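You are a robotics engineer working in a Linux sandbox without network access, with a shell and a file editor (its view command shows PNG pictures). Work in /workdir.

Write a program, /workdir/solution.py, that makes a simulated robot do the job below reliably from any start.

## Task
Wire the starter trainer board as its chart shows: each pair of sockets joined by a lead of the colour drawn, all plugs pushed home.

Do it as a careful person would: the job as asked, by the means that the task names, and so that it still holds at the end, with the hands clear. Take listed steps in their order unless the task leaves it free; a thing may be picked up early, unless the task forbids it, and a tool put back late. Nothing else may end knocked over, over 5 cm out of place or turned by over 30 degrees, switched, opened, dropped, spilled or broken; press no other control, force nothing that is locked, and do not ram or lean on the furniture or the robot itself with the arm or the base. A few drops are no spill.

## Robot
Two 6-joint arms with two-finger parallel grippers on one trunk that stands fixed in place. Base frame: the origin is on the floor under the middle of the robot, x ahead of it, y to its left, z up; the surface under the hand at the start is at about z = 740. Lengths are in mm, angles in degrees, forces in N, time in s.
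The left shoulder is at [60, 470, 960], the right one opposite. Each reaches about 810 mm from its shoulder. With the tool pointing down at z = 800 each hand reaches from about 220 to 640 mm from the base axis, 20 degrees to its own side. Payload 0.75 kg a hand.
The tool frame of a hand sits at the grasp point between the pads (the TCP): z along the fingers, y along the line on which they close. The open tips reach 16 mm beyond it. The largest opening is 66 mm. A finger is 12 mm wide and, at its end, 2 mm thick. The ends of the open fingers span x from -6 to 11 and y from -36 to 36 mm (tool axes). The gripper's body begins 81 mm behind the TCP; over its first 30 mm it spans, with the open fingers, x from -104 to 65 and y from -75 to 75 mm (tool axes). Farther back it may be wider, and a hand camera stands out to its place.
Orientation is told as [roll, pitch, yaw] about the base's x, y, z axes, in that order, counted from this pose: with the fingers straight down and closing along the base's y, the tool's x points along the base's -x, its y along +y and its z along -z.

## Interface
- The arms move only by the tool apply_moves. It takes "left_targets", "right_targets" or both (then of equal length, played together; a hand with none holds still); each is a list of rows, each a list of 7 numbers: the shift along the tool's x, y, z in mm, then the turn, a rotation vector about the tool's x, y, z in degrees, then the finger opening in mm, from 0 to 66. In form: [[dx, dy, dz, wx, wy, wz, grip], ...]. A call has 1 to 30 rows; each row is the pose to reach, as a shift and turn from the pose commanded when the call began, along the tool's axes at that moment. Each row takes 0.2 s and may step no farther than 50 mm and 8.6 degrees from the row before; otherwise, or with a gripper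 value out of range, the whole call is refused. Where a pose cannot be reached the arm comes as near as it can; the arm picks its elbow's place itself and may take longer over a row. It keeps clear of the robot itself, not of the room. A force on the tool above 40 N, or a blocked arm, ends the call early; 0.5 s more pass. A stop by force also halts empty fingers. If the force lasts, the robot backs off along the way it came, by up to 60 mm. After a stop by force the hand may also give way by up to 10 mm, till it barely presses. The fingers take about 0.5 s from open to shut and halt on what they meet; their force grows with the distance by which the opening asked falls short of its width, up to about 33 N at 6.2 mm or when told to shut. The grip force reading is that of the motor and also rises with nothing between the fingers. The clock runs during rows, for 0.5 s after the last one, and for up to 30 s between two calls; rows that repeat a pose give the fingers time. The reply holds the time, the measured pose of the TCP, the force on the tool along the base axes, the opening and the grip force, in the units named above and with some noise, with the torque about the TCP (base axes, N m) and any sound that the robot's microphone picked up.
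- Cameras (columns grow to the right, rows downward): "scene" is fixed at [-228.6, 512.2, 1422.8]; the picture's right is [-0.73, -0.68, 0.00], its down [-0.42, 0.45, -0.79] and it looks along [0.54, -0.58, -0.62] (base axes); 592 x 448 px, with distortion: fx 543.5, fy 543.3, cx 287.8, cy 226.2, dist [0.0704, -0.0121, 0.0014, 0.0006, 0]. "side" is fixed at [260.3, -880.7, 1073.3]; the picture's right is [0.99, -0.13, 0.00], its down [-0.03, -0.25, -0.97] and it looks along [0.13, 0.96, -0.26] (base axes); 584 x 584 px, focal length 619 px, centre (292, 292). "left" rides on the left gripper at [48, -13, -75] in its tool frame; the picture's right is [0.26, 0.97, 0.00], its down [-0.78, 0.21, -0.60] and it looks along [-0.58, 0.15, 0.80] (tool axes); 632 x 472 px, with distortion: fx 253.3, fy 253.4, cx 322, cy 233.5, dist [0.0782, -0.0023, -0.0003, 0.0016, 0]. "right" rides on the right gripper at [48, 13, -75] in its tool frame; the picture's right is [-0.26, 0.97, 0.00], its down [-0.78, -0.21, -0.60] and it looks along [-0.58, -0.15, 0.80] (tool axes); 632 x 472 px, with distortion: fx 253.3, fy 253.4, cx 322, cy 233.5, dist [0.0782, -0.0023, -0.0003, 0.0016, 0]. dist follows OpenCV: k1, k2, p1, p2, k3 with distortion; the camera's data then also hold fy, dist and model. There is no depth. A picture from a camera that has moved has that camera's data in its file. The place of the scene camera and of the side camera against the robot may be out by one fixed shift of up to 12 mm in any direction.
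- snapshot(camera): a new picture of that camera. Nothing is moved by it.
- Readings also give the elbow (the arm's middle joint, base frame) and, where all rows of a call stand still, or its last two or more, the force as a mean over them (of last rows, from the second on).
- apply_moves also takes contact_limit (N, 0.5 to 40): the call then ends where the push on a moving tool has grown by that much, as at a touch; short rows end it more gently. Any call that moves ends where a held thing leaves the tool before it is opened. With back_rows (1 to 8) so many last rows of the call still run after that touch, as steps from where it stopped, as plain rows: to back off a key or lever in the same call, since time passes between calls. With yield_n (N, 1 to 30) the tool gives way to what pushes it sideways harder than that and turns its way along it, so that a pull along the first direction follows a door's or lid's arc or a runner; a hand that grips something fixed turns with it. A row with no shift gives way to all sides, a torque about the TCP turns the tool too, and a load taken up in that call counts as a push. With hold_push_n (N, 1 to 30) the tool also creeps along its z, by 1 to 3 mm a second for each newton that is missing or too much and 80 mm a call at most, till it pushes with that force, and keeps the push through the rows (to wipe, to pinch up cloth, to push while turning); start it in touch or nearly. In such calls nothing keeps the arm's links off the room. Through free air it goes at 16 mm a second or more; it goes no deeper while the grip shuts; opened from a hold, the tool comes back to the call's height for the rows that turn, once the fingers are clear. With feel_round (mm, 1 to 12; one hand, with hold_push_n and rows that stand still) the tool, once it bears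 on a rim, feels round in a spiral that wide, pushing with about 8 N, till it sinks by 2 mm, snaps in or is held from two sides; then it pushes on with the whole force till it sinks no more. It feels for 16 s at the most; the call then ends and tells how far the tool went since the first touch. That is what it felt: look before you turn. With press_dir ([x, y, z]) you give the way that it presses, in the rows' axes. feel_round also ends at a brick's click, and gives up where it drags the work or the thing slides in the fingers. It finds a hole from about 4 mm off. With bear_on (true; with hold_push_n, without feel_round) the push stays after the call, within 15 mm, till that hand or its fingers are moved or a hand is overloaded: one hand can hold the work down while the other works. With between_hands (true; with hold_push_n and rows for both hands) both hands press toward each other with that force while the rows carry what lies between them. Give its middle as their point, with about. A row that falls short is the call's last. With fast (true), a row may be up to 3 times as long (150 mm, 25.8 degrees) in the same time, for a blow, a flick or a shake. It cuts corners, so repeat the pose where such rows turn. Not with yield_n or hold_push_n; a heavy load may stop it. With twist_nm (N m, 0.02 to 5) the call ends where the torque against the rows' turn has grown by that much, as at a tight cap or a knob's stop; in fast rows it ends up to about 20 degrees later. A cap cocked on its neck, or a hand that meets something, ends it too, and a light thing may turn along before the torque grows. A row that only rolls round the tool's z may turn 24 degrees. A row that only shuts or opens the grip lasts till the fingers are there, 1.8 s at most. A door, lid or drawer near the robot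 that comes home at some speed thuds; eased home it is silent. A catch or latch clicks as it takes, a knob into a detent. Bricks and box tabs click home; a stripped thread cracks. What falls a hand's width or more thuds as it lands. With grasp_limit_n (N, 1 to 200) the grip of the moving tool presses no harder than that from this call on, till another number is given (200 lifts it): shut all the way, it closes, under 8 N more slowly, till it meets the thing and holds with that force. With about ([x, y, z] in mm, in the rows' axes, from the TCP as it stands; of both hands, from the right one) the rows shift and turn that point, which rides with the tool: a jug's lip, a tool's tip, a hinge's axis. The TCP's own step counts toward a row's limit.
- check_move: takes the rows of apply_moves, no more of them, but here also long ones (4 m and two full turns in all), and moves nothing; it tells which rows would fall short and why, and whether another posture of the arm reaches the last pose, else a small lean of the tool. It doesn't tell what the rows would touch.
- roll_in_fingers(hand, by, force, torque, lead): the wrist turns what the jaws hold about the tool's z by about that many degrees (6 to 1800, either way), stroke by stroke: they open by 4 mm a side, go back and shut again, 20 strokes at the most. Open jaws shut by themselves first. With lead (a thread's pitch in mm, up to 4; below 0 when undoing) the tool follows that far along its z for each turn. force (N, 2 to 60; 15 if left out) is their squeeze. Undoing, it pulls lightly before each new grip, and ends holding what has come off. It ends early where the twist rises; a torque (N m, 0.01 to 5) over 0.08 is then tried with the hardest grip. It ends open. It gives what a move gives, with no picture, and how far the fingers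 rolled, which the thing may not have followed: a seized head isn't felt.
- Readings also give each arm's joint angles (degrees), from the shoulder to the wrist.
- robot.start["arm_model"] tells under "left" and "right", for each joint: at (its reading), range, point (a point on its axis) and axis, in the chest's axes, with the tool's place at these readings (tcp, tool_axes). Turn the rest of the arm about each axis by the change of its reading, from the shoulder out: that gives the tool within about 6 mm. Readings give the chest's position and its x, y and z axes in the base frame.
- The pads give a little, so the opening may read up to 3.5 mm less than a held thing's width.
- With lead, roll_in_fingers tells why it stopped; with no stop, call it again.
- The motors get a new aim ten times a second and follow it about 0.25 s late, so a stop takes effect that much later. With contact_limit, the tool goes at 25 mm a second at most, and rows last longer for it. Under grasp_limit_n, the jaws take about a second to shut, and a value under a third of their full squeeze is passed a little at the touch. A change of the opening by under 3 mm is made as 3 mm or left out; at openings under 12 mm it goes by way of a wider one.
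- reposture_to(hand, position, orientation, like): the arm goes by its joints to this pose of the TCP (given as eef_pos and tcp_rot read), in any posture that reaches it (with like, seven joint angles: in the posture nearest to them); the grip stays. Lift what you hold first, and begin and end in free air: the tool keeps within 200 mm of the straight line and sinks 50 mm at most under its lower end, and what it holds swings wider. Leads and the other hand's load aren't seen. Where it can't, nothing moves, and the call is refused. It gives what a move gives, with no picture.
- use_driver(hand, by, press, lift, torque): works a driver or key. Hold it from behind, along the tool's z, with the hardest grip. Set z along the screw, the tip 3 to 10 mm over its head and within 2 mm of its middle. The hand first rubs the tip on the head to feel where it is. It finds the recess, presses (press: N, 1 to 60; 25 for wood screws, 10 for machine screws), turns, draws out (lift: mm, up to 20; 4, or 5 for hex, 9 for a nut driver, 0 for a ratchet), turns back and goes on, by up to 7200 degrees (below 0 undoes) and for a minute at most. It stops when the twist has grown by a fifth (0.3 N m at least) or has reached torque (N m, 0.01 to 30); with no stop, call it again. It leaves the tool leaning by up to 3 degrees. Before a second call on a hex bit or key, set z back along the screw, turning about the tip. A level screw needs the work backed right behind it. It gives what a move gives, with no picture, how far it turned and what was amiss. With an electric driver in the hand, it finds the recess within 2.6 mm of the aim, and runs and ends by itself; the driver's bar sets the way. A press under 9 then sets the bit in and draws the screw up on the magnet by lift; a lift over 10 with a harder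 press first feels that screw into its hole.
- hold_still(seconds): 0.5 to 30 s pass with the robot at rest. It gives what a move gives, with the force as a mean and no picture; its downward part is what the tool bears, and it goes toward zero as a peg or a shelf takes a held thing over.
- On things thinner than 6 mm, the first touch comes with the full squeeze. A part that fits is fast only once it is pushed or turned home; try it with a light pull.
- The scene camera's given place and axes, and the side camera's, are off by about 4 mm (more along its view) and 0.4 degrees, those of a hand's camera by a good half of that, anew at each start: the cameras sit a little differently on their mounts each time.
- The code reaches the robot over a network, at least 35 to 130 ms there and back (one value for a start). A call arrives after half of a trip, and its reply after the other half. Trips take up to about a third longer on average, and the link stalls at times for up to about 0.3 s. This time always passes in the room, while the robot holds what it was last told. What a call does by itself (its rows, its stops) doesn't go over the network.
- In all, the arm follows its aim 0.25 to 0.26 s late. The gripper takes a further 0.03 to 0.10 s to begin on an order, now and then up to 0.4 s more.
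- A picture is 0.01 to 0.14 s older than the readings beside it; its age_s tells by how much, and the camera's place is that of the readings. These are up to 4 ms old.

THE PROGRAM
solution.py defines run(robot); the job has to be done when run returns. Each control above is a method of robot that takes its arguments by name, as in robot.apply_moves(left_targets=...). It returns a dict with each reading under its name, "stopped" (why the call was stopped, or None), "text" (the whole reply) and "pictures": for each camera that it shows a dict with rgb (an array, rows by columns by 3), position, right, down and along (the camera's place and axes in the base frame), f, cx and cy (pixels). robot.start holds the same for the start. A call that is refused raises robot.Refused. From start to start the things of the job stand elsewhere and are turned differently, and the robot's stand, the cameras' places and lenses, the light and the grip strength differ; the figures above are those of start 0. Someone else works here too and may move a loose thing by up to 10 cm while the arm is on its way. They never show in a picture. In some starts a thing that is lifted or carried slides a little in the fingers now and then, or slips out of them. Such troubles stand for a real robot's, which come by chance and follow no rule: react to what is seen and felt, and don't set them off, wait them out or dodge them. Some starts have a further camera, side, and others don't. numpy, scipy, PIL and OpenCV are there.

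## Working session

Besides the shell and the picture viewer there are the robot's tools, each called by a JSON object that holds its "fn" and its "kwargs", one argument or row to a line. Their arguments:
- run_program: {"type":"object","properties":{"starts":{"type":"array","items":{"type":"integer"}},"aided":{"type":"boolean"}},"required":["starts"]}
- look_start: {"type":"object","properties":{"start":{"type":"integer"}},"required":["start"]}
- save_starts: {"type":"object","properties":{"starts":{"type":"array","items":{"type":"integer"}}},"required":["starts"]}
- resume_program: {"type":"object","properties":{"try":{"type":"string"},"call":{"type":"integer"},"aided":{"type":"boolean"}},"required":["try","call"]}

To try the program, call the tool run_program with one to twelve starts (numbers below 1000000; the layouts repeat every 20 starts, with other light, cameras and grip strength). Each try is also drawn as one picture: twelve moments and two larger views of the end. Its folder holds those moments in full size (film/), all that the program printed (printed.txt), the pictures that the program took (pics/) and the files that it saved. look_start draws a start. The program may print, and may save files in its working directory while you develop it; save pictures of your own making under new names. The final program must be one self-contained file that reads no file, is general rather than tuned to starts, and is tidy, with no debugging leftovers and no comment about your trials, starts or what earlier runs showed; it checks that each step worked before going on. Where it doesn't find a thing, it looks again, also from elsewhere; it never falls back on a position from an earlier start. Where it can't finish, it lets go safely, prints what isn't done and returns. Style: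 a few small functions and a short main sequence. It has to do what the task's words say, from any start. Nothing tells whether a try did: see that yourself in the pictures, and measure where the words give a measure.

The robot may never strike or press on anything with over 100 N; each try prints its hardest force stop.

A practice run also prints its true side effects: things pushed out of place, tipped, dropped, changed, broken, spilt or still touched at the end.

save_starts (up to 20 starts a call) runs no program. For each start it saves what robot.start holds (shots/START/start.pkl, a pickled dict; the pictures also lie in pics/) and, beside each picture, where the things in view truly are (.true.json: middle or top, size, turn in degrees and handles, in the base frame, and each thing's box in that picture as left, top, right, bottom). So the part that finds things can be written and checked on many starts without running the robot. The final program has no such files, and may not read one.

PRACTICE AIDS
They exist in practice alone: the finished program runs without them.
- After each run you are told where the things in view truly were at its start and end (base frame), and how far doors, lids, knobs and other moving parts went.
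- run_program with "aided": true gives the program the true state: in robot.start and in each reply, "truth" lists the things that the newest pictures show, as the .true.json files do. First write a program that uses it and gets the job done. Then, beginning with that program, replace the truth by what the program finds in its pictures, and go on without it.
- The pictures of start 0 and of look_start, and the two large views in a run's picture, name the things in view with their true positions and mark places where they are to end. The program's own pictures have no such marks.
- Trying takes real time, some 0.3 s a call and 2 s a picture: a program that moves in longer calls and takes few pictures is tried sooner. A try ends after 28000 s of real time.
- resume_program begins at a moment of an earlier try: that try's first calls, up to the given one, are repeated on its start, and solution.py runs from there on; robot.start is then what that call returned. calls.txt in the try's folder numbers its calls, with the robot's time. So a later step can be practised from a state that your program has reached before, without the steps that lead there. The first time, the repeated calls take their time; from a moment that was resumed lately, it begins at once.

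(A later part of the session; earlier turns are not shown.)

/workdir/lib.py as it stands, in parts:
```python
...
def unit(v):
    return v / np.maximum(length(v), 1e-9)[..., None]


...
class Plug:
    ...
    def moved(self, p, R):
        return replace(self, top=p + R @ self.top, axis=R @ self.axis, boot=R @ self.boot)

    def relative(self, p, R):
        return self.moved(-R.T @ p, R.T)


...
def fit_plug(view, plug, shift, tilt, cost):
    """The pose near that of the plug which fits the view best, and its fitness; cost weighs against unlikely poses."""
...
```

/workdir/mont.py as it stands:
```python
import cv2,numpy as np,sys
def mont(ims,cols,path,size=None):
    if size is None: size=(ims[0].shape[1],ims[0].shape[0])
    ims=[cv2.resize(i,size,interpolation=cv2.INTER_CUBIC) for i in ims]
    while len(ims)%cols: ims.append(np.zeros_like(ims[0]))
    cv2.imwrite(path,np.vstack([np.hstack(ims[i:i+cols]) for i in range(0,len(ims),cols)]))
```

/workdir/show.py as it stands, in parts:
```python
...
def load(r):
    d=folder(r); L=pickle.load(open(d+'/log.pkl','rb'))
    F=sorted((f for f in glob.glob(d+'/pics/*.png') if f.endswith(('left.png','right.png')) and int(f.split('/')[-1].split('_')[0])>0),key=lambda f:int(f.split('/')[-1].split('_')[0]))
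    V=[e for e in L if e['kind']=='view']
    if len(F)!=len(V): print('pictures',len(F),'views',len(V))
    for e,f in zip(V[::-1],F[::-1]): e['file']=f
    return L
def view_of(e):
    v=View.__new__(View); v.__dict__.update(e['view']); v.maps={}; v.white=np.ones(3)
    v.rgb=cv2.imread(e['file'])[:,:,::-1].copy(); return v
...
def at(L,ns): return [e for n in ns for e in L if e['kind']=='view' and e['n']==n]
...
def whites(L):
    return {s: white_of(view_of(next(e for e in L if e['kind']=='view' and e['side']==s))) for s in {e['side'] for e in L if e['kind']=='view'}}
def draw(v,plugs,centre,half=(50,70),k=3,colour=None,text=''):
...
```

```bash
cd /workdir && cat src/c_vision.py && cat shifts.py show.py src/dev.py harness.py build.sh final.py
```

```text
# ---------------------------------------------------------------- seeing

def find_rings(view, centre, reach, scale=3, inner=HOLE, outer=7, size=9, least=.75, shines=(-1,)):
    """Middles of bright rings with a dark hole on the level of centre, the best first."""
    steps = np.arange(-round(size * scale), round(size * scale) + 1) / scale
    r = np.hypot(*np.meshgrid(steps, steps)).astype(np.float32)
    disc, hole = (cv2.GaussianBlur(np.clip((edge - r) * scale + .5, 0, 1), (0, 0), .5 * scale)
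                  for edge in (outer, inner))
    plan = view.plan(centre, reach + size, scale).max(2).astype(np.float32)
    m = np.max([cv2.matchTemplate(plan, disc + shine * hole, cv2.TM_CCOEFF_NORMED) for shine in shines], 0)
    peaks = (m == ndimage.maximum_filter(m, 4 * scale + 1)) & (m > least)
    i, j = np.nonzero(peaks[1:-1, 1:-1]) + np.ones((2, 1), int)
    fine = [(a - b) / np.minimum(2 * (a - 2 * m[i, j] + b), -1e-6)
            for a, b in ((m[i - 1, j], m[i + 1, j]), (m[i, j - 1], m[i, j + 1]))]
    found = np.c_[i + fine[0] - len(m) // 2, j + fine[1] - len(m) // 2, 0 * i] / scale + centre
    return found[np.argsort(-m[i, j])][:60]


def find_hole(view, hole):
    """Where the hole is seen near its place: a socket's, dark or glaring, or a plain one in a rack."""
    ringed, plain = find_rings(view, hole, 4, least=.6, shines=(-1, .3, 2)), find_rings(view, hole, 4, outer=99, size=5)
    return [*ringed, *plain, hole][0]


def match_layout(rings, layout):
    """Which of the rings are which sockets."""
    found, model = rings[:, :2] @ [1, 1j], layout[:, :2] @ [1, 1j]
    a, b = np.triu_indices(len(found), 1)
    c, d = np.nonzero(np.abs(model[:, None] - model) > 90)
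    gain = (found[a] - found[b])[:, None] / (model[c] - model[d])
    i, j = np.nonzero((np.abs(np.abs(gain) - 1) < .25) & (gain.real > .5))
    if not len(i):
        return [], []
    placed = found[a[i], None] + gain[i, j, None] * (model - model[c[j], None])
    gaps, nearest = cKDTree(rings[:, :2]).query(np.stack([placed.real, placed.imag], -1))
    best = np.clip(1 - gaps / 10, 0, 1).sum(1).argmax()
    sockets = np.nonzero(gaps[best] < 8)[0]
    return sockets, nearest[best, sockets]


def hue_of(colour):
    return unit(COLOURS[colour] - np.mean(COLOURS[colour]))


@lru_cache(maxsize=12)
def likeness(view, colour):
    """How far each pixel shows this colour of lead, from 0 to 1, in light or shade."""
    rgb = cv2.GaussianBlur(view.rgb.astype(np.float32), (0, 0), .8) / view.white
    tint = np.array(COLOURS[colour], float)
    hue, window = hue_of(colour), np.ones((5, 5))
    strength = np.maximum(rgb @ hue - HUE_CARE[colour] * np.abs(rgb @ np.cross(hue, unit(np.ones(3)))), 0)
    least = 7 + .75 * length(tint - tint.mean()) / tint.mean() * cv2.erode(rgb.mean(2), window)
    full = cv2.GaussianBlur(np.maximum(cv2.dilate(strength, window), least), (0, 0), 1)
    return np.minimum(strength / full, 1)


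def find_chart(view, yaw):
    """For a chart turned by yaw: how many dots fit, the view in its frame, and the map of the board onto it."""
    easel, model = turn(UP * yaw) @ turn([0, -60, 0]), LAYOUT * [.85, 1.06, 0]
    view = view.placed((view.pos - [580, 0, 850]) @ easel, easel.T @ view.R)
    dots = find_rings(view, np.zeros(3), 320, scale=1, inner=4.5, outer=99, size=7, least=.72)
    i, j = match_layout(dots, model)
    if len(i) < 12:
        return 0, view, None
    onto, fits = cv2.findHomography(LAYOUT[i, :2], dots[j, :2], cv2.RANSAC, 2)
    return fits.sum(), view, onto


def trace_chart(view):
    """For each colour and two of the chart's dots, how well a line or an arc of that colour joins them."""
    count, view, onto = max((find_chart(view, yaw) for yaw in range(-35, 36, 5)), key=lambda found: found[0])
    trace('dots', count)
    if count < 12:
        return 0
    rgb = cv2.GaussianBlur(view.rgb.astype(np.float32), (0, 0), .6)
    tints = rgb / (cv2.dilate(rgb, np.ones((13, 13))) + 5) @ np.array([hue_of(colour) for colour in COLOURS]).T
    inks = np.clip(tints / .07, 0, 1) * (tints == tints.max(2, keepdims=True))
    t = np.linspace(.08, .92, 30)[:, None]
    bows = np.arange(-90., 91)[:, None, None] * 4 * t * (1 - t) * [1, 0, 0]
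    joined = np.zeros((len(COLOURS), len(NAMES), len(NAMES)))
    for a, b in combinations(range(len(NAMES)), 2):
        curves = (LAYOUT[a] * t + LAYOUT[b] * (1 - t) + bows + UP) @ onto.T
        points = curves / curves[..., 2:] - UP
        joined[:, a, b] = [view.sample(ink, points).mean(1).max() for ink in inks.transpose(2, 0, 1)]
    return joined


def chart_pairs(joined):
    """The best joins that use each socket once, as (colour, socket, socket)."""
    joined, pairs = joined.copy(), []
    while joined.max() > .65:
        colour, *ends = np.unravel_index(joined.argmax(), joined.shape)
        trace('join', list(COLOURS)[colour], NAMES[ends[0]], NAMES[ends[1]], round(joined.max(), 2))
        pairs.append((list(COLOURS)[colour], *ends))
        joined[:, ends] = joined[:, :, ends] = 0
    return sorted(pairs, key=lambda pair: pair[1])


@dataclass(eq=False)
class Plug:
    colour: str
    top: np.ndarray
    axis: np.ndarray    # from the pin to the top
    boot: np.ndarray    # the way the cord leaves

    @property
    def foot(self):
        return self.top - self.axis * BODY

    @property
    def tip(self):
        return self.foot - self.axis * PIN

    def moved(self, p, R):
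        return replace(self, top=p + R @ self.top, axis=R @ self.axis, boot=R @ self.boot)

    def relative(self, p, R):
        return self.moved(-R.T @ p, R.T)


def find_boot(view, plug):
    """The way in which the cord leaves the plug."""
    ways = heading(np.arange(0., 360, 3)) @ swing(UP, plug.axis).T
    along = plug.top - plug.axis * BOOT_AT + ways[:, None] * np.linspace(8, 26, 10)[:, None]
    alike = likeness(view, plug.colour)
    flanks = sum(view.sample(alike, along + np.cross(plug.axis, ways)[:, None] * d) for d in (-5, 5))
    score = (view.sample(alike, along) - .3 * flanks).mean(1)
    return ways[ndimage.gaussian_filter1d(score, 2, mode='wrap').argmax()]


def outline(tops, axes, eye):
    """Parts of the outlines of plugs as seen from the eye, each as points and their outward ways."""
    tops, axes = tops[:, None], axes[:, None]
    sight = unit(tops - axes * BODY / 2 - eye)
    side = unit(np.cross(axes, sight))
    facing = -np.sum(axes * sight, -1, keepdims=True)
    across, upward = np.cross(side, axes) * np.sign(facing), np.cross(sight, side)

    def arc(centre, radius, angles):
        cos, sin, _ = heading(angles).T[..., None]
        return centre + radius * (cos * side + sin * across), unit(cos * side * np.abs(facing) + sin * upward)
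    flank, half = tops - axes * np.linspace(2, BODY - 2, 8)[:, None], np.linspace(15, 165, 9)
    hole, outward = arc(tops, HOLE, np.arange(0, 360, 45))
    return {'left': (flank - (RADIUS - .4) * side, -side), 'right': (flank + (RADIUS - .4) * side, side),
            'foot': arc(tops - axes * (BODY - .3), RADIUS - .3, half + 180),
            'rim': arc(tops - axes * .3, RADIUS - .3, half),
            'hole': (hole, -outward), 'glare': arc(tops, .7 - RADIUS, half)}


def fitness(view, colour, tops, axes, width):
    """How well the outlines of plugs lie on the edges of that colour, up to 1. A top that glares has no colour."""
    alike, edge = likeness(view, colour), {}
    for part, (points, ways) in outline(tops, axes, view.pos).items():
        step = ways * (width * length(points - view.pos) / view.K[0, 0])[..., None]
        edge[part] = (view.sample(alike, points - step) - view.sample(alike, points + step)).sum(1) / 42
    facing = np.sum(axes * unit(view.pos - tops + axes * BODY / 2), 1)
    top = np.maximum(edge['rim'] + edge['hole'] * np.clip(3 * facing - .5, 0, 1), edge['glare'])
    return edge['left'] + edge['right'] + edge['foot'] + top


def presence(views, colour, tops):
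    """How well upright plugs of the colour are seen with their tops at these places."""
    scores = [fitness(view, colour, tops, UP + 0 * tops, 2.5) * view.sees(tops) for view in views]
    return np.sort(scores, 0)[-3:].mean(0)


def fit_plug(view, plug, shift, tilt, cost):
    """The pose near that of the plug which fits the view best, and its fitness; cost weighs against unlikely poses."""
    random = np.random.default_rng(0)
    mean = np.r_[plug.top - plug.axis * BODY / 2, plug.axis * BODY / 2]
    spread = np.diag([shift] * 3 + [np.radians(tilt) * BODY / 2] * 3)
    for width in np.geomspace(3, 1.3, 14):
        tries = mean + random.standard_normal((400, 6)) @ spread
        tries[0] = mean
        axes = unit(tries[:, 3:])
        tries[:, 3:] = axes * BODY / 2
        tops = tries[:, :3] + tries[:, 3:]
        best = tries[np.argsort(cost(tops, axes) - fitness(view, plug.colour, tops, axes, width))[:30]]
        spread = np.linalg.cholesky((best - mean).T @ (best - mean) / 30 + .1 * spread.T @ spread + 1e-4 * np.eye(6)).T
        mean = best[:15].mean(0)
    axis = unit(mean[3:])
    top = mean[:3] + axis * BODY / 2
    fitted = replace(plug, top=top, axis=axis, boot=swing(plug.axis, axis) @ plug.boot)
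    return fitted, fitness(view, plug.colour, top[None], axis[None], 2)[0]


def locate(view, plug, hole):
    """The plug as it is seen to stand in the hole, near the pose that it was thought to have."""
    def cost(tops, axes):
        miss = tops - axes * BODY - hole
        return ((length(miss[:, :2]) / 2) ** 2 + (miss[:, 2] / .7) ** 2 + (length(axes[:, :2]) / .12) ** 2) / 120
    seen, score = fit_plug(view, plug, 3, 7, cost)
    trace('locate', seen.top, seen.axis, 'foot', seen.foot - hole, 'boot %.0f score %.2f' % (azimuth_of(seen.boot), score))
    if score < .2:
        raise Trouble('the plug is not seen')
    return seen


def white_of(view):
    """The camera's colour cast."""
    rgb = view.rgb.reshape(-1, 3).astype(float)
    pale = rgb[(rgb.min(1) > .7 * rgb.max(1)) & (rgb.max(1) > 70) & (rgb.max(1) < 250)]
    return pale.mean(0) / pale.mean()


def refit_held(arm, view, held):
    """The held plug's pose in the tool's frame. One picture tells little of its distance, so that is kept."""
    p, R = arm.pose
    plug = held.moved(p, R)
    distance = length(plug.top - view.pos)

    def cost(tops, axes):
        aside, askew, farther = (tops - p) @ R[:, 1], axes @ R[:, 1], length(tops - view.pos) - distance
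        return (aside ** 2 + (askew / .03) ** 2 + (farther / .3) ** 2) / 120
    plug, score = fit_plug(view, plug, 2, 7, cost)
    trace('held', arm.width, plug.relative(p, R).top, 'tip', plug.relative(p, R).tip, plug.relative(p, R).tip - held.tip, 'score %.2f' % score)
    return plug.relative(p, R) if score > .2 else held

import re,glob,sys,numpy as np
N=0
for f in sorted(f for r in sys.argv[1:] for f in glob.glob(f'runs/{int(r):03d}_*/trace.txt')):
    first=False;pulled=''
    for l in open(f):
        if '====' in l: name=l.split()[3]
        if 'offset' in l: off=l.split()[-1]
        if 'closed' in l: first=True; closed=l.split('closed')[1].strip(); pulled=''
        if 'pulled' in l: pulled=l.split('pulled')[1].strip()
        if '] held' in l and first:
            first=False; N+=1
            v=[float(x) for x in re.findall(r'-?\d+\.?\d*',l.split('held')[1])]
            if abs(v[1])>3.5 or np.linalg.norm(v[7:10])>7 or v[3]>3.2: print(f[5:17],name,off,'top',v[1:4],'dtip',v[7:10],v[10],pulled)
print(N)
import pickle,sys,glob,json,numpy as np,cv2
from mont import mont
import lib
from lib import *
np.set_printoptions(precision=2, suppress=True, linewidth=200)
def folder(r): return sorted(glob.glob(f'/workdir/runs/{r:03d}_*' if isinstance(r,int) else f'/workdir/runs/{r.split("_")[0].zfill(3)}_start{r.split("_")[1]}'))[0]
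def load(r):
    d=folder(r); L=pickle.load(open(d+'/log.pkl','rb'))
    F=sorted((f for f in glob.glob(d+'/pics/*.png') if f.endswith(('left.png','right.png')) and int(f.split('/')[-1].split('_')[0])>0),key=lambda f:int(f.split('/')[-1].split('_')[0]))
    V=[e for e in L if e['kind']=='view']
    if len(F)!=len(V): print('pictures',len(F),'views',len(V))
    for e,f in zip(V[::-1],F[::-1]): e['file']=f
    return L
def view_of(e):
    v=View.__new__(View); v.__dict__.update(e['view']); v.maps={}; v.white=np.ones(3)
    v.rgb=cv2.imread(e['file'])[:,:,::-1].copy(); return v
def views(L,tags=None): return [e for e in L if e['kind']=='view' and (tags is None or e['tag'] in tags)]
def sheet(V,path='v/a.png',cols=3,crop=None,k=1):
    ims=[]
    for e in V:
        i=view_of(e).rgb[:,:,::-1]
        if crop: i=i[crop[1]:crop[3],crop[0]:crop[2]]
        i=cv2.resize(i,None,fx=k,fy=k,interpolation=cv2.INTER_CUBIC if k>1 else cv2.INTER_AREA); cv2.putText(i,f"{e['n']} {e['tag']}",(5,15),0,.5,(0,255,255),1); ims.append(i)
    mont(ims,cols,path)
def pics(r,ns,path='v/a.png',cols=3,size=(632,472)):
    ims=[]
    for n in ns:
        for f in (sorted(glob.glob(f"{folder(r)}/pics/{n:03d}_*.png")) if isinstance(n,int) else sorted(glob.glob(f"{folder(r)}/pics/*_{n}.png"))):
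            i=cv2.resize(cv2.imread(f),size,interpolation=cv2.INTER_AREA); cv2.putText(i,f.split('/')[-1][:-4],(5,15),0,.5,(0,255,255),1); ims.append(i)
    mont(ims,cols,path)

def at(L,ns): return [e for n in ns for e in L if e['kind']=='view' and e['n']==n]
def hand_crops(W,path='v/a.png',cols=8,k=2.3):
    ims=[]
    for e in W:
        v=view_of(e); i=v.rgb[:,:,::-1]; x,y=v.pixels(e['pose'][0]).astype(int)
        i=cv2.resize(i[y-100:y+40,x-50:x+50],None,fx=k,fy=k,interpolation=cv2.INTER_CUBIC); cv2.putText(i,str(e['n']),(5,15),0,.5,(0,255,255),1); ims.append(i)
    mont(ims,cols,path)
def whites(L):
    return {s: white_of(view_of(next(e for e in L if e['kind']=='view' and e['side']==s))) for s in {e['side'] for e in L if e['kind']=='view'}}
def draw(v,plugs,centre,half=(50,70),k=3,colour=None,text=''):
    x,y=v.pixels(centre).astype(int); x0,y0=x-half[0],y-half[1]
    src=v.rgb[:,:,::-1] if colour is None else cv2.cvtColor((likeness(v,colour)*255).astype(np.uint8),cv2.COLOR_GRAY2BGR)
    im=cv2.warpAffine(np.ascontiguousarray(src),np.array([[k,0,-k*x0],[0,k,-k*y0]],float),(int(2*half[0]*k),int(2*half[1]*k)),flags=cv2.INTER_CUBIC)
    if colour is None: im=np.clip(im*1.4,0,255).astype(np.uint8)
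    for p,c in zip(plugs,[(255,0,255),(0,255,0),(255,255,0)]*9):
        pts=np.vstack([q[0][0] for k,q in outline(p.top[None],p.axis[None],v.pos).items() if k!='glare'])
        side=unit(np.cross(p.axis,p.top-v.pos))
        pts=np.vstack([pts,p.tip]+[p.tip+p.axis*h+side*d for h in (3,7,11) for d in (-2,2)]+[p.top-p.axis*BOOT_AT+p.boot*r for r in (10,14,18)])
        for u in (v.pixels(pts)-[x0,y0])*k: cv2.circle(im,tuple(int(a) for a in u),1,c,-1)
    cv2.putText(im,text,(3,13),0,.45,(0,255,255),1)
    return im

# ======== development only
import pickle, sys, time
np.set_printoptions(precision=2, suppress=True, linewidth=250)
LOG = []
class Spy:
    def __init__(self, robot):
        self.__dict__.update(robot=robot, n=0, t=0., start=robot.start, Refused=robot.Refused)
    def __getattr__(self, name):
        f = getattr(self.robot, name)
        def call(**k):
            r = f(**k)
            self.n += 1
            if r.get('truth') and name == 'snapshot':
                LOG.append(dict(kind='truth', n=self.n, things=r['truth']))
            self.t = r.get('time_s', self.t)
            extra = [l for l in r['text'].split('\n') if not l.startswith(('left_', 'right_', 'chest', 'time')) and "joints allow" not in l and "stops so far" not in l and not l.startswith('truth')]
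            if name not in ('snapshot', 'check_move') and extra and extra != ['heard: snap'] and name != 'reposture_to':
                trace('!!', name, str(extra)[:300])
            if name == 'check_move' and 'fall short' in r['text']:
                trace('check', r['text'][:160])
            return r
        return call
SPY, TRACE = None, open('trace.txt', 'w')
def trace(*a):
    print(f'[{SPY.n} {SPY.t:.0f}s]', *a, file=TRACE, flush=True)
    if a[0] in ('TROUBLE', 'NO SNAP'):
        print(SPY.n, str(a)[:90])
    LOG.append(dict(kind='trace', n=SPY.n, args=[x for x in a if isinstance(x, (str, float, int, np.ndarray))]))
_look, _play, _run = Arm.look, Arm.play, run
def look(self):
    v = _look(self)
    LOG.append(dict(kind='view', n=SPY.n, t=SPY.t, tag=sys._getframe(1 + (sys._getframe(1).f_code.co_name == 'look_from')).f_code.co_name, side=self.side, pose=self.pose, width=self.width,
                    view={k: getattr(v, k) for k in ('pos', 'R', 'K', 'dist', 'q')}, errors=self.errors.copy()))
    return v
def play(self, aims, **k):
    q0 = self.q
    try:
        _play(self, aims, **k)
    finally:
        LOG.append(dict(kind='move', n=SPY.n, side=self.side, aims=np.array(aims), q0=q0, q=self.q, pose=self.pose, force=self.reply[self.side + '_force'], width=self.width, tag=sys._getframe(2).f_code.co_name))
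Arm.look, Arm.play = look, play
_connect = connect
def connect(bench, arm, plug, end):
    try:
        _connect(bench, arm, plug, end)
    finally:
        if end % 2 and not bench.busy.holds:
            bench.busy.look_from([330, 40, 1000], 180, -15)
def run(robot):
    global SPY
    SPY = Spy(robot)
    t0 = time.time()
    try:
        _run(SPY)
    finally:
        import resource
        trace('real time', time.time() - t0, 'MB', resource.getrusage(resource.RUSAGE_SELF).ru_maxrss // 1024)
        pickle.dump(LOG, open('log.pkl', 'wb'))
"""python harness.py RUN CALL 'body' -> solution.py that resumes with the arm's state from the log"""
import sys,pickle,numpy as np,glob
from show import load
import lib
r,n,body=sys.argv[1],int(sys.argv[2]),sys.argv[3]
L=load(r); m=[e for e in L if e['kind']=='move' and e['n']<=n][-1]; side=m['side']
v=[e for e in L if e['kind']=='view' and e['n']<=n and e['side']==side][-1]
class R:
    start=pickle.load(open(f"shots/{r.split('_')[1]}/start.pkl",'rb'))
    Refused=KeyError
    def reposture_to(s,**k): return s.start
a=lib.Arm(R(),side)
ls=[]
for e in L:
    if e['kind']=='move' and e['n']<=n and e['side']==side and e['tag']=='fly':
        a.errors=v['errors']; d=e['aims'][-1]-e['q']-a.give(e['q']); ls.append(d)
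ls=np.array(ls[-25:]); lag=np.array([np.percentile(ls,12,axis=0),np.percentile(ls,88,axis=0)])
if int(r.split('_')[0])>=30: lag[0,1]=-2.3
else: lag[0,1]=-1.6
print(lag)
st={k:R.start[k] for k in ('arm_model','chest position')}
open('solution.py','w').write(open('lib.py').read()+f'''
np.set_printoptions(precision=1,suppress=True)
def run(robot):
    class Fake:
        start=dict(robot.start,**{st!r})
        Refused=robot.Refused
        def reposture_to(s,**k): return robot.start
    Fake.start['pictures']={{'{side}':dict(rgb=0,position=[0,0,0],right=[1,0,0],down=[0,1,0],along=[0,0,1],f=1,cx=0,cy=0)}}
    tu,note,rs=Arm.tool_under,Arm.note,Arm.resync
    Arm.tool_under=lambda s,v:(np.array(robot.start['{side}_eef_pos'])+{a.bias.tolist()},0)
    arm=Arm(Fake(),'{side}'); Arm.tool_under=tu
    arm.robot,arm.errors,arm.lag,arm.grip=robot,np.array({v['errors'].tolist()}),np.array({lag.tolist()}),0
    arm.q_aim=np.array({m['aims'][-1].tolist()}); arm.aim=arm.chain(arm.q_aim)[:2]
    play=Arm.play
    def spy(s,*a,**k):
        play(s,*a,**k); print(s.pose[0],s.reply[s.side+'_force'],s.width,'pop' in s.reply['text'])
    Arm.play=spy
    print(arm.pose[0]); p,R=arm.pose
    {body}
''')
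#!/bin/sh
cd /workdir; cat src/[a-z]_*.py src/dev.py "$@" > solution.py; cat src/[a-z]_*.py > lib.py; printf 'VERBOSE=[]\ndef trace(*a):\n    if VERBOSE: print(*a)\n' >> lib.py; python -m py_compile solution.py
"""Builds the clean program from src/."""
import re,glob,sys
s=''.join(open(f).read() for f in sorted(glob.glob('/workdir/src/[a-z]_*.py')))
s=re.sub(r'(?m)^ *trace\(.*\n','',s)
s=s.replace('for k in range(8):\n            p, R, J','for _ in range(8):\n            p, R, J').replace('except Trouble as trouble:\n            if ','except Trouble:\n            if ')
s=s.replace('except Trouble as trouble:\n            continue','except Trouble:\n            continue')
open(sys.argv[1],'w').write(s)
```

```bash
cd /workdir && sed -i "s/first=False;pulled=''/first=False;pulled='';off=''/" shifts.py && python shifts.py 21 22 23 24 25 26 27 28 29 30 31 32 33 34 35 36 37 38 39; ls runs | tail -40
```

```text
021_start313 98 60 top [4.6, 0.88, 0.8] dtip [1.35, -0.94, 2.38] 0.62 0 [-4.05 18.3  28.94] [12.5, -7.1, -3.6]
022_start314 2 45 top [-2.05, 1.37, -1.6] dtip [11.21, 0.2, -5.45] 0.44 0 [-11.61   7.05  32.07] [10.3, 6.7, -5.4]
022_start316 98 45 top [-0.16, 0.02, -1.43] dtip [-14.47, 2.07, 2.11] 0.42 0 [-17.46  12.75  21.76] [9.9, -7.4, -5.3]
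022_start316 98 60 top [0.03, 0.34, -0.92] dtip [-7.33, 0.25, 1.48] 0.56 0 [-13.16  16.36  22.72] [9.2, -8.9, -4.9]
023_start501 4 45 top [-1.43, 0.13, -1.2] dtip [6.61, 0.94, -2.86] 0.36 0 [ -0.46 -21.32  30.05] [5.4, 6.3, -6.8]
024_start512 4 45 top [-1.87, -0.06, 0.28] dtip [7.17, 0.74, -3.01] 0.35 0 [ -1.17 -21.14  30.98] [6.9, 7.8, -7.6]
030_start535 4 45 top [2.22, 0.56, 1.99] dtip [-7.0, -0.17, 2.92] 0.44 0 [  0.12 -20.84  32.03] [5.9, 6.6, -5.2]
035_start538 4 45 top [-0.82, 0.17, -1.24] dtip [7.12, 0.65, -2.84] 0.36 0 [ -0.79 -21.94  30.82] [6.0, 8.5, -6.0]
039_start604 A1 -45 top [4.77, 0.1, 1.07] dtip [3.72, 0.05, 3.79] 0.51 0 [-13.75 -13.56  32.1 ] [7.6, 7.0, -5.8]
039_start604 2 -45 top [10.92, 0.83, 6.82] dtip [-7.33, 0.7, 7.32] 0.49 0 [-19.43  -6.83  30.6 ] [10.3, 4.9, -4.7]
039_start615 A2 90 top [8.92, 2.19, 4.99] dtip [-10.34, 3.69, 6.06] 0.34 0 [ 21.77 -11.33  25.23] [-11.7, -3.2, 1.8]
975
027_start529
027_start530
027_start531
028_start530
029_start524
030_start524
030_start530
030_start532
030_start533
030_start534
030_start535
032_start535
033_start535
034_start535
035_start536
035_start537
035_start538
035_start539
036_start600
036_start601
036_start602
036_start603
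036_start604
036_start605
036_start606
036_start607
036_start608
036_start609
036_start610
036_start611
037_start604
038_start604
039_start524
039_start535
039_start604
039_start612
039_start613
039_start614
039_start615
039_start616
```

```bash
cd /workdir && grep -n "====" runs/039_start604/trace.txt | head -20; awk '/==== 2 /,/==== 97/' runs/039_start604/trace.txt | cut -c1-220
```

```text
58:[44 74s] ==== 1 right yellow
84:[89 135s] ==== 96 right yellow
111:[137 195s] ==== 4 right yellow
133:[170 237s] ==== A1 right yellow
162:[221 293s] ==== 0B right blue
186:[265 358s] ==== A2 right blue
211:[308 418s] ==== 3 right yellow
235:[347 470s] ==== 2 right yellow
266:[401 537s] ==== 97 left red
297:[460 616s] ==== +A left red
319:[496 666s] ==== 95 left red
342:[534 725s] ==== +B left red
366:[577 782s] ==== X2 left blue
388:[612 826s] ==== 0A left blue
411:[653 879s] ==== X1 left green
433:[691 928s] ==== 98 left green
[347 470s] ==== 2 right yellow
[349 473s] locate [ 400.99 -219.77  792.05] [-0. -0.  1.] foot [-0.27  0.82  0.05] boot -90 score 0.64
[350 473s] offset -45
[352 475s] locate [ 401.72 -219.4   792.13] [0.01 0.01 1.  ] foot [0.17 0.65 0.13] boot -162 score 0.53
[354 478s] settle 1 [-0.09  0.21  0.6 ]
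[355 479s] closed 10.5 [-0.2  -0.58  0.29]
[356 481s] pulled 0 [-19.43  -6.83  30.6 ] [10.3, 4.9, -4.7]
[359 488s] held 10.5 [10.92  0.83  6.82] tip [ 3.74  0.7  52.26] [-7.33  0.7   7.32] score 0.49
[359 488s] ring [ 0.5  -0.55  0.  ]
[362 492s] settle 2 [-0.52 -0.3   2.  ]
[364 494s] hop 0 ring 0 pushed [ 7.13 -0.52  3.41]
[366 495s] held 10.5 [11.15  0.8   6.96] tip [-10.78  -0.29  47.38] [-14.52  -0.99  -4.87] score 0.52
[366 495s] ring [ 0.16 -0.51  0.  ]
[367 497s] settle 0 [0.19 0.02 1.73]
[369 499s] hop 0 ring 0 pushed [ 0.1  0.4 -4.7]
[370 500s] !! apply_moves ["right hand out of reach, approached as far as the arm can: row 1 (row 1: the arm would meet the robot's body; short by 3.0 mm and 0.0 degrees)"]
[371 500s] TROUBLE set_in a pose is out of reach
[372 503s] !! apply_moves ['stopped in row 6 (right hand): the held thing left the tool; the commanded pose is now the measured one']
[373 503s] TROUBLE set_in stopped in row 6 (right hand): the held thing left the tool; the commanded pose is now the measured one
[373 503s] TROUBLE connect stopped in row 6 (right hand): the held thing left the tool; the commanded pose is now the measured one
[376 507s] rose 25.49005290848652 [-0.5, -1.4, -6.9] [-1.32 -0.03 25.49]
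[379 513s] locate [ 399.2  -218.49  791.85] [-0.09  0.02  1.  ] foot [ 0.41  1.33 -0.03] boot -90 score 0.14
[379 513s] TROUBLE connect the plug is not seen
[382 516s] rose 26.510292297026126 [-1.2, -1.5, -7.0] [-1.64  0.29 26.51]
[385 519s] locate [ 398.87 -219.49  791.82] [-0.07  0.04  1.  ] foot [-0.49 -0.33 -0.08] boot -90 score 0.14
[385 519s] TROUBLE connect the plug is not seen
[388 523s] rose 28.13588379230123 [-1.3, 0.1, -6.1] [-0.2  -0.48 28.14]
[391 525s] locate [ 399.36 -218.15  791.86] [-0.04  0.06  1.  ] foot [-0.93  0.41 -0.07] boot -90 score 0.13
[391 525s] TROUBLE connect the plug is not seen
[394 529s] rose 29.160627674157922 [-1.5, -1.2, -7.1] [-0.24 -0.3  29.16]
[400 536s] rose 29.579734526658967 [-13.9, -18.5, -9.5] [ 1.38  0.44 29.58]
[401 537s] ==== 97 left red
```

```bash
cd /workdir && awk '/==== A2 /,/==== 3/' runs/039_start615/trace.txt | cut -c1-220
```

```text
[239 348s] ==== A2 right blue
[243 355s] locate [ 436.19 -225.53  792.05] [-0.03 -0.03  1.  ] foot [ 4.83 -2.79  0.07] boot -90 score 0.82
[244 355s] offset 90
[246 358s] locate [ 435.41 -227.14  791.01] [ 0.06 -0.14  0.99] foot [ 1.27 -1.04 -0.63] boot -14 score 0.58
[247 360s] settle 0 [0.49 0.37 0.3 ]
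[248 361s] closed 10.6 [0.47 0.67 0.28]
[249 363s] pulled 0 [ 21.77 -11.33  25.23] [-11.7, -3.2, 1.8]
[252 368s] held 10.6 [8.92 2.19 4.99] tip [ 2.37  3.69 50.5 ] [-10.34   3.69   6.06] score 0.34
[252 368s] ring [-1.01 -0.82  0.  ]
[254 371s] settle 1 [-0.14 -0.04  2.  ]
[256 373s] hop 0 ring 0 pushed [2.49 5.24 3.43]
[258 375s] held 10.6 [9.61 2.43 5.43] tip [ 4.33  3.44 51.11] [ 1.95 -0.24  0.61] score 0.31
[258 375s] ring [0. 0. 0.]
[263 380s] settle 4 [ 0.48 -0.19 -1.09]
[265 382s] hop 0 ring 0 pushed [ -3.64  -1.95 -11.48]
[266 384s] push t12 [ -5.62  -3.22 -26.17] [-9.0, -8.8, 5.6] 33.8 False
[267 386s] push t16 [ -4.17  -2.54 -33.38] [6.3, 7.2, 11.3] 33.4 False
[268 389s] push t18 [ -4.15  -2.81 -35.47] [2.7, 3.9, 16.6] 32.7 False
[269 392s] push t20 [ -3.72  -2.7  -35.62] [-0.8, 1.1, 20.6] 33.2 False
[270 394s] push t23 [ -3.64  -2.61 -35.57] [2.8, 2.5, 24.4] 33.1 False
[271 396s] !! apply_moves ['stopped in row 8 (right hand): the force on the tool passed its limit at 40 N (the readings are from after the stop); the commanded pose is now the measured one']
[272 397s] push t26 [ -4.12  -3.5  -35.26] [-0.9, -0.4, 7.9] 33.1 False
[272 397s] NO SNAP
[275 401s] rose 27.55076257331382 [0.0, -1.1, -6.2] [-1.85 -0.88 27.55]
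[278 404s] locate [ 374.94 -146.56  809.97] [ 0.06 -0.05  1.  ] foot [0.47 0.5  0.05] boot -90 score 0.01
[278 404s] TROUBLE press the plug is not seen
[281 408s] locate [ 369.9  -148.76  809.88] [-0.05 -0.04  1.  ] foot [-1.21 -1.88 -0.05] boot -90 score 0.02
[281 408s] TROUBLE press the plug is not seen
[284 413s] locate [ 375.37 -144.51  809.97] [0.05 0.03 1.  ] foot [1.24 0.16 0.02] boot -90 score 0.01
[284 413s] TROUBLE press the plug is not seen
[290 423s] rose 29.760897452364134 [-10.6, -14.9, -6.9] [ 0.49  0.09 29.76]
[291 424s] ==== 3 right yellow
```

```bash
cd /workdir && ./build.sh && cat > t1.py <<'E'
from show import *
ims=[]
for r,ns in (('39_615',[246,252,258]),('39_604',[352,359,366])):
    L=load(r)
    for e in at(L,ns):
        v=view_of(e); p,R=e['pose']
        tr=[t for t in L if t['kind']=='trace' and t['n']==e['n'] and t['args'][0]=='held']
        plugs=[]
        if tr:
            a=tr[0]['args']; top,tip=a[2],a[4]
            plugs=[Plug('blue',top,unit(top-tip),np.array([1.,0,0])).moved(p,R)]
        ims.append(draw(v,plugs,p+R@np.array([5,0,20.]),half=(75,70),k=3.5,text=f"{r} {e['n']}"))
mont(ims,3,'v/a.png')
E
python t1.py
```

```text
(no output)
```

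View /workdir/v/a.png

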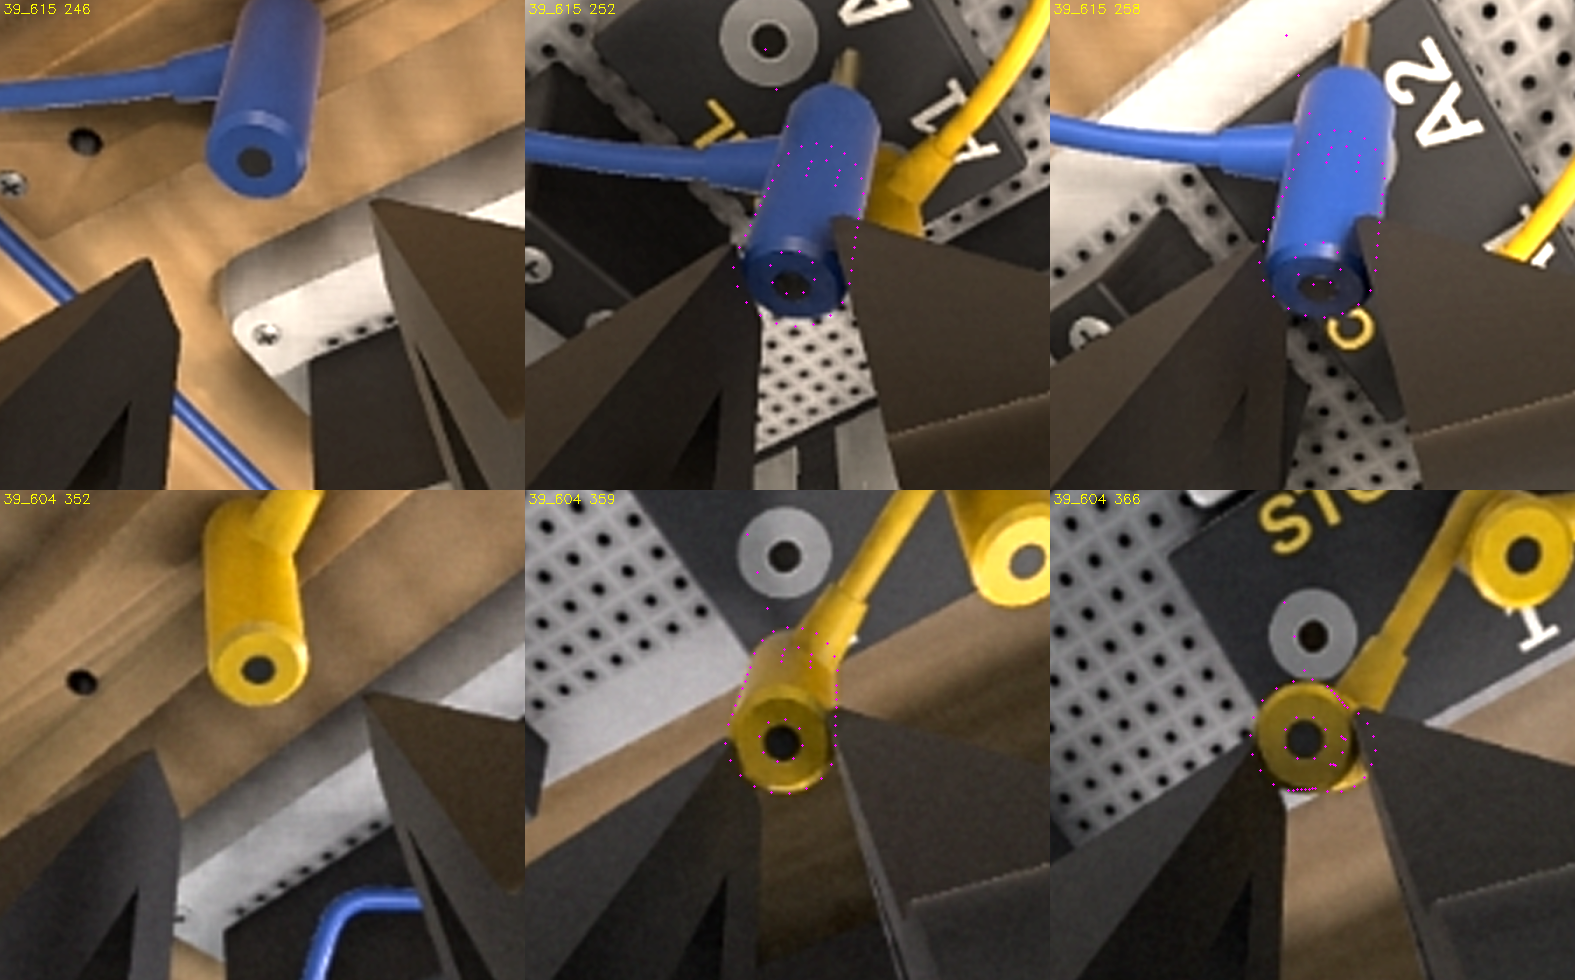

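```bash
cd /workdir && cat > t2.py <<'E'
from show import *
import time
ims=[]
def wide(v,p,R,colour):
    def cost(tops,axes):
        aside, askew = (tops - p) @ R[:, 1], axes @ R[:, 1]
        return (aside ** 2 + (askew / .03) ** 2) / 120
    out=[]
    for z in (0,10):
      for lean in (-30,-5,15,40):
        ax=-np.array([np.sin(np.radians(lean)),0,np.cos(np.radians(lean))])
        g=Plug(colour,np.array([2.,0,z]),ax,np.array([1.,0,0])).moved(p,R)
        f,s=fit_plug(v,g,3,10,cost)
        out.append((s-cost(f.top[None],f.axis[None])[0],s,f))
    return sorted(out,key=lambda o:-o[0])
for r,ns,c in (('39_615',[252,258],'blue'),('39_604',[359,366],'yellow'),('39_604',None,'yellow'),('21_313',None,'green')):
    L=load(r); W=whites(L)
    if ns is None:
        ns=[t['n'] for t in L if t['kind']=='trace' and t['args'][0]=='held' and 4<t['args'][2][0]<6][:2]
    for e in at(L,ns):
        v=view_of(e); v.white=W[e['side']]; p,R=e['pose']
        t=time.time();o=wide(v,p,R,c);print(r,e['n'],time.time()-t)
        for a,s,f in o[:4]:
            h=f.relative(p,R); print('  %.2f %.2f'%(a,s),h.top,h.tip,'lean %.0f'%np.degrees(np.arcsin(-h.axis[0])))
        ims.append(draw(v,[o[0][2]],p+R@np.array([5,0,20.]),half=(55,70),k=3.5,text=f"{r} {e['n']}"))
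mont(ims,4,'v/a.png')
E
python t2.py
```

```text
39_615 252 0.5683708190917969
  0.44 0.48 [-0.68 -1.37 22.39] [-5.93 -3.34 68.05] lean -7
  0.44 0.48 [-0.54 -1.34 22.23] [-6.09 -3.41 67.85] lean -7
  0.44 0.48 [-0.51 -1.33 22.19] [-6.09 -3.4  67.8 ] lean -7
  0.44 0.48 [-0.51 -1.33 22.18] [-6.07 -3.41 67.79] lean -7
39_615 258 0.5643465518951416
  0.40 0.41 [-2.03 -1.51 24.17] [ 8.9  -1.35 68.86] lean 14
  0.39 0.41 [-1.91 -1.44 23.96] [ 8.99 -1.38 68.65] lean 14
  0.39 0.41 [-1.91 -1.45 23.96] [ 8.96 -1.39 68.66] lean 14
  0.39 0.41 [-2.03 -1.48 24.17] [ 8.99 -1.41 68.83] lean 14
39_604 359 0.5693106651306152
  0.52 0.52 [ 7.98 -0.09 12.82] [ 2.24  0.37 58.45] lean -7
  0.52 0.52 [ 7.98 -0.1  12.84] [ 2.23  0.38 58.48] lean -7
  0.52 0.52 [ 7.95 -0.11 12.89] [ 2.22  0.38 58.53] lean -7
  0.52 0.52 [ 7.95 -0.11 12.89] [ 2.22  0.37 58.53] lean -7
39_604 366 0.549055814743042
  0.53 0.55 [ 8.38 -0.34 13.47] [-15.33  -2.07  52.85] lean -31
  0.53 0.54 [ 9.11 -0.1  11.57] [-13.57  -1.31  51.57] lean -30
  0.53 0.53 [ 9.09 -0.12 11.62] [-13.61  -1.26  51.62] lean -30
  0.51 0.55 [ 8.39 -0.47 13.44] [-6.93 -3.39 56.71] lean -19
39_604 182 0.5785064697265625
  0.52 0.53 [ 2.29 -0.49  5.01] [14.83 -0.42 49.27] lean 16
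  0.52 0.53 [ 2.31 -0.48  4.99] [14.86 -0.39 49.24] lean 16
  0.52 0.53 [ 2.32 -0.48  4.96] [14.85 -0.39 49.22] lean 16
  0.52 0.53 [ 2.34 -0.47  4.94] [14.85 -0.39 49.2 ] lean 16
39_604 187 0.5963380336761475
  0.48 0.49 [ 1.23 -0.65  5.36] [16.99 -0.83 48.58] lean 20
  0.48 0.49 [ 1.36 -0.6   5.17] [16.93 -0.84 48.45] lean 20
  0.48 0.49 [ 1.41 -0.58  5.08] [16.96 -0.81 48.37] lean 20
  0.48 0.49 [ 1.46 -0.57  5.  ] [16.96 -0.79 48.31] lean 20
21_313 319 0.5755512714385986
  0.59 0.61 [ 5.21  0.71 -0.11] [14.62 -1.02 44.88] lean 12
  0.59 0.61 [ 5.21  0.71 -0.1 ] [14.62 -1.02 44.89] lean 12
  0.59 0.61 [ 5.19  0.72 -0.08] [14.61 -1.03 44.91] lean 12
  0.59 0.61 [ 5.22  0.71 -0.12] [14.61 -1.02 44.88] lean 12
```

View /workdir/v/a.png

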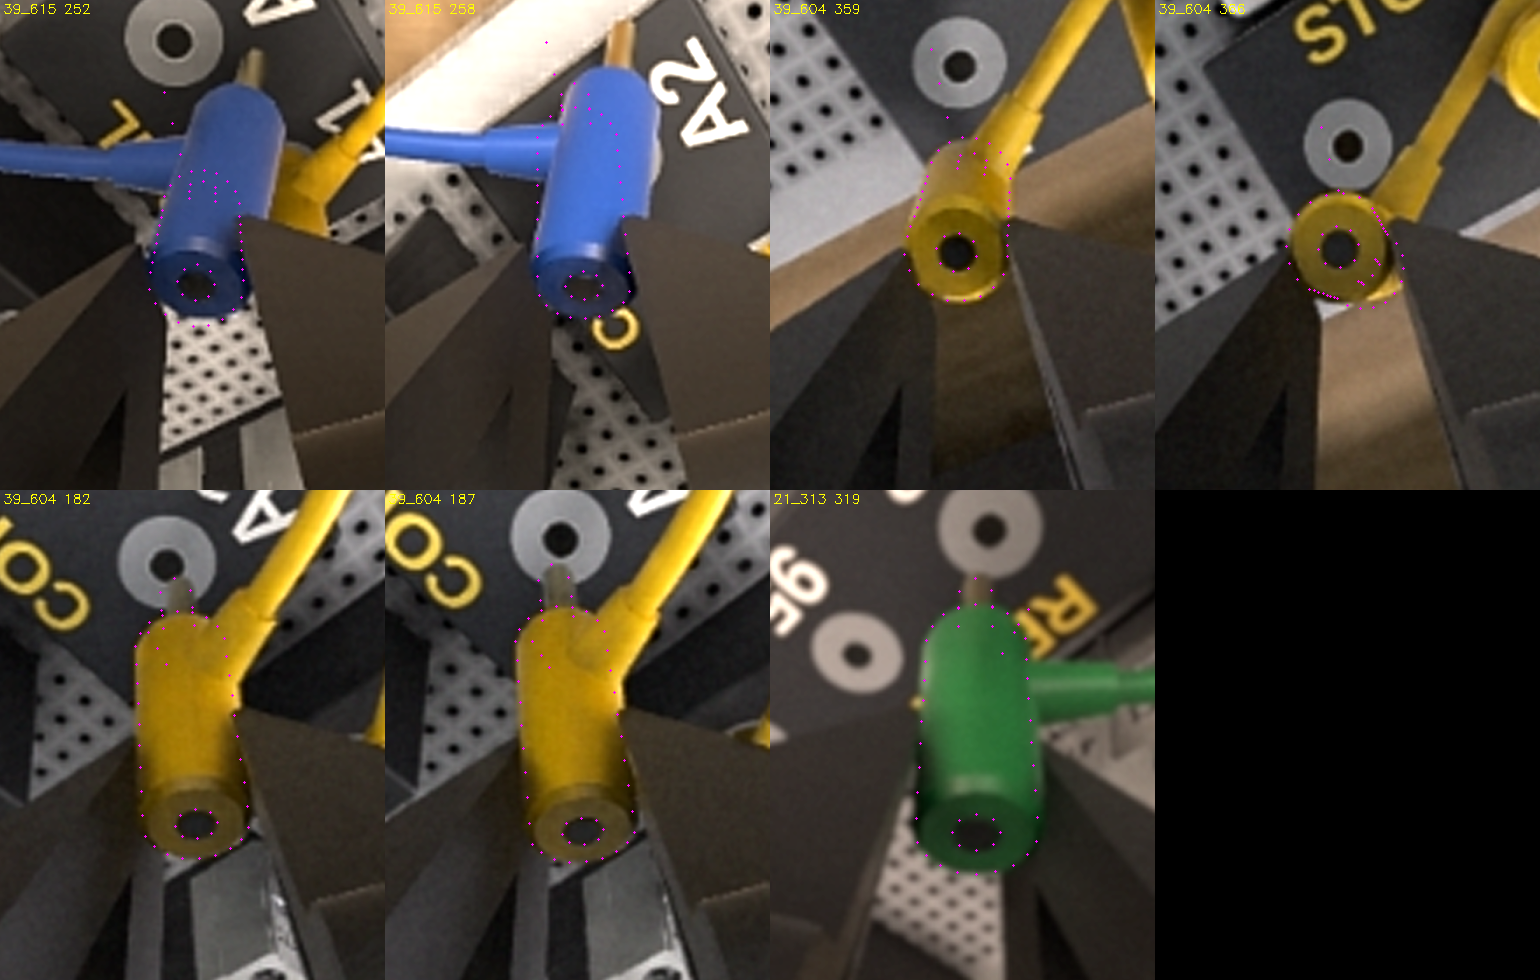

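```bash
cd /workdir && ls shots | tr '\n' ' '; sed -n 353,360p runs/039_start604/calls.txt | cut -c1-400; python - <<'E'
from show import *
for r,ns in (('39_604',[355,356,357,358]),('39_615',[248,249,250,251]),('39_604',[178,179,180])):
    L=load(r)
    for e in L:
        if e['kind']=='move' and e['n'] in ns: print(r,e['n'],e['tag'],e['pose'][0],e['force'],e['width'],len(e['aims']))
E
```

```text
0 1 10 11 12 13 14 15 16 17 18 19 2 3 4 5 524 535 6 7 8 9 353 477.1 s apply_moves
354 478.0 s apply_moves
355 479.2 s apply_moves
356 481.3 s apply_moves
357 483.5 s apply_moves
358 488.1 s apply_moves
359 488.1 s snapshot
360 489.8 s apply_moves
39_604 355 take [ 401.52 -219.98  792.41] [-3.1, -2.0, 0.9] 10.5 2
39_604 356 pull_out [ 382.09 -226.81  823.01] [10.3, 4.9, -4.7] 10.5 8
39_604 357 rise [ 381.4  -227.36  885.25] [-0.5, 0.2, -7.2] 10.5 8
39_604 358 fly [273.02  14.96 839.89] [2.0, 1.7, 3.7] 10.5 20
39_615 248 take [ 435.89 -226.48  791.3 ] [-6.4, -2.8, 4.7] 10.6 2
39_615 249 pull_out [ 457.66 -237.81  816.52] [-11.7, -3.2, 1.8] 10.6 8
39_615 250 rise [ 457.3  -238.78  881.61] [-1.4, -1.1, -7.7] 10.6 8
39_615 251 fly [ 371.97 -144.64  839.29] [2.6, 2.5, 5.6] 10.6 10
39_604 178 take [ 328.42 -219.72  789.76] [1.6, -1.8, 7.8] 10.5 2
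39_604 179 pull_out [ 314.67 -233.28  821.85] [7.6, 7.0, -5.8] 10.5 8
39_604 180 rise [ 315.14 -233.01  886.13] [-1.4, -0.1, -8.2] 10.5 8
```

{"fn": "save_starts", "kwargs": {
  "starts": [604,615]
}}

```text
shots/604: start.pkl, pics/000_scene.true.json, pics/000_right.true.json, pics/000_left.true.json, pics/000_side.true.json
shots/615: start.pkl, pics/000_scene.true.json, pics/000_right.true.json, pics/000_left.true.json, pics/000_side.true.json
```

```bash
cd /workdir && python harness.py 39_615 248 'ax=unit(np.array([.06,-.14,.99])); arm.look()
    for h in (8,18,30,60): arm.move((p+ax*h,R),speed=7); arm.look()' && tail -25 solution.py | cut -c1-160
```

```text
[[-0.25 -2.3  -0.48 -0.32 -0.53 -0.73]
 [ 0.14 -0.12  0.45  0.67  0.2   0.39]]
            bench.busy.let_go()
            bench.busy.park()
VERBOSE=[]
def trace(*a):
    if VERBOSE: print(*a)

np.set_printoptions(precision=1,suppress=True)
def run(robot):
    class Fake:
        start=dict(robot.start,**{'arm_model': {'left': {'at': [50.26, 8.91, 0.0, 70.17, 0.05, 101.71, 50.16], 'range': [[-175.0, 175.0], [-104.0, 70.0], [0.0, 
        Refused=robot.Refused
        def reposture_to(s,**k): return robot.start
    Fake.start['pictures']={'right':dict(rgb=0,position=[0,0,0],right=[1,0,0],down=[0,1,0],along=[0,0,1],f=1,cx=0,cy=0)}
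    tu,note,rs=Arm.tool_under,Arm.note,Arm.resync
    Arm.tool_under=lambda s,v:(np.array(robot.start['right_eef_pos'])+[0.4673808016718226, -0.39995039137474464, -0.1804802186713914],0)
    arm=Arm(Fake(),'right'); Arm.tool_under=tu
    arm.robot,arm.errors,arm.lag,arm.grip=robot,np.array([0.48818595753375377, 0.6540247147279384, 0.5142800001060516, -2.683102571614384, 0.2648467020584226, -
    arm.q_aim=np.array([23.227917061762785, 29.015518926578608, 105.5571429283938, 36.90753678065833, 38.35098630236838, -72.14960065197704]); arm.aim=arm.chain
    play=Arm.play
    def spy(s,*a,**k):
        play(s,*a,**k); print(s.pose[0],s.reply[s.side+'_force'],s.width,'pop' in s.reply['text'])
    Arm.play=spy
    print(arm.pose[0]); p,R=arm.pose
    ax=unit(np.array([.06,-.14,.99])); arm.look()
    for h in (8,18,30,60): arm.move((p+ax*h,R),speed=7); arm.look()
```

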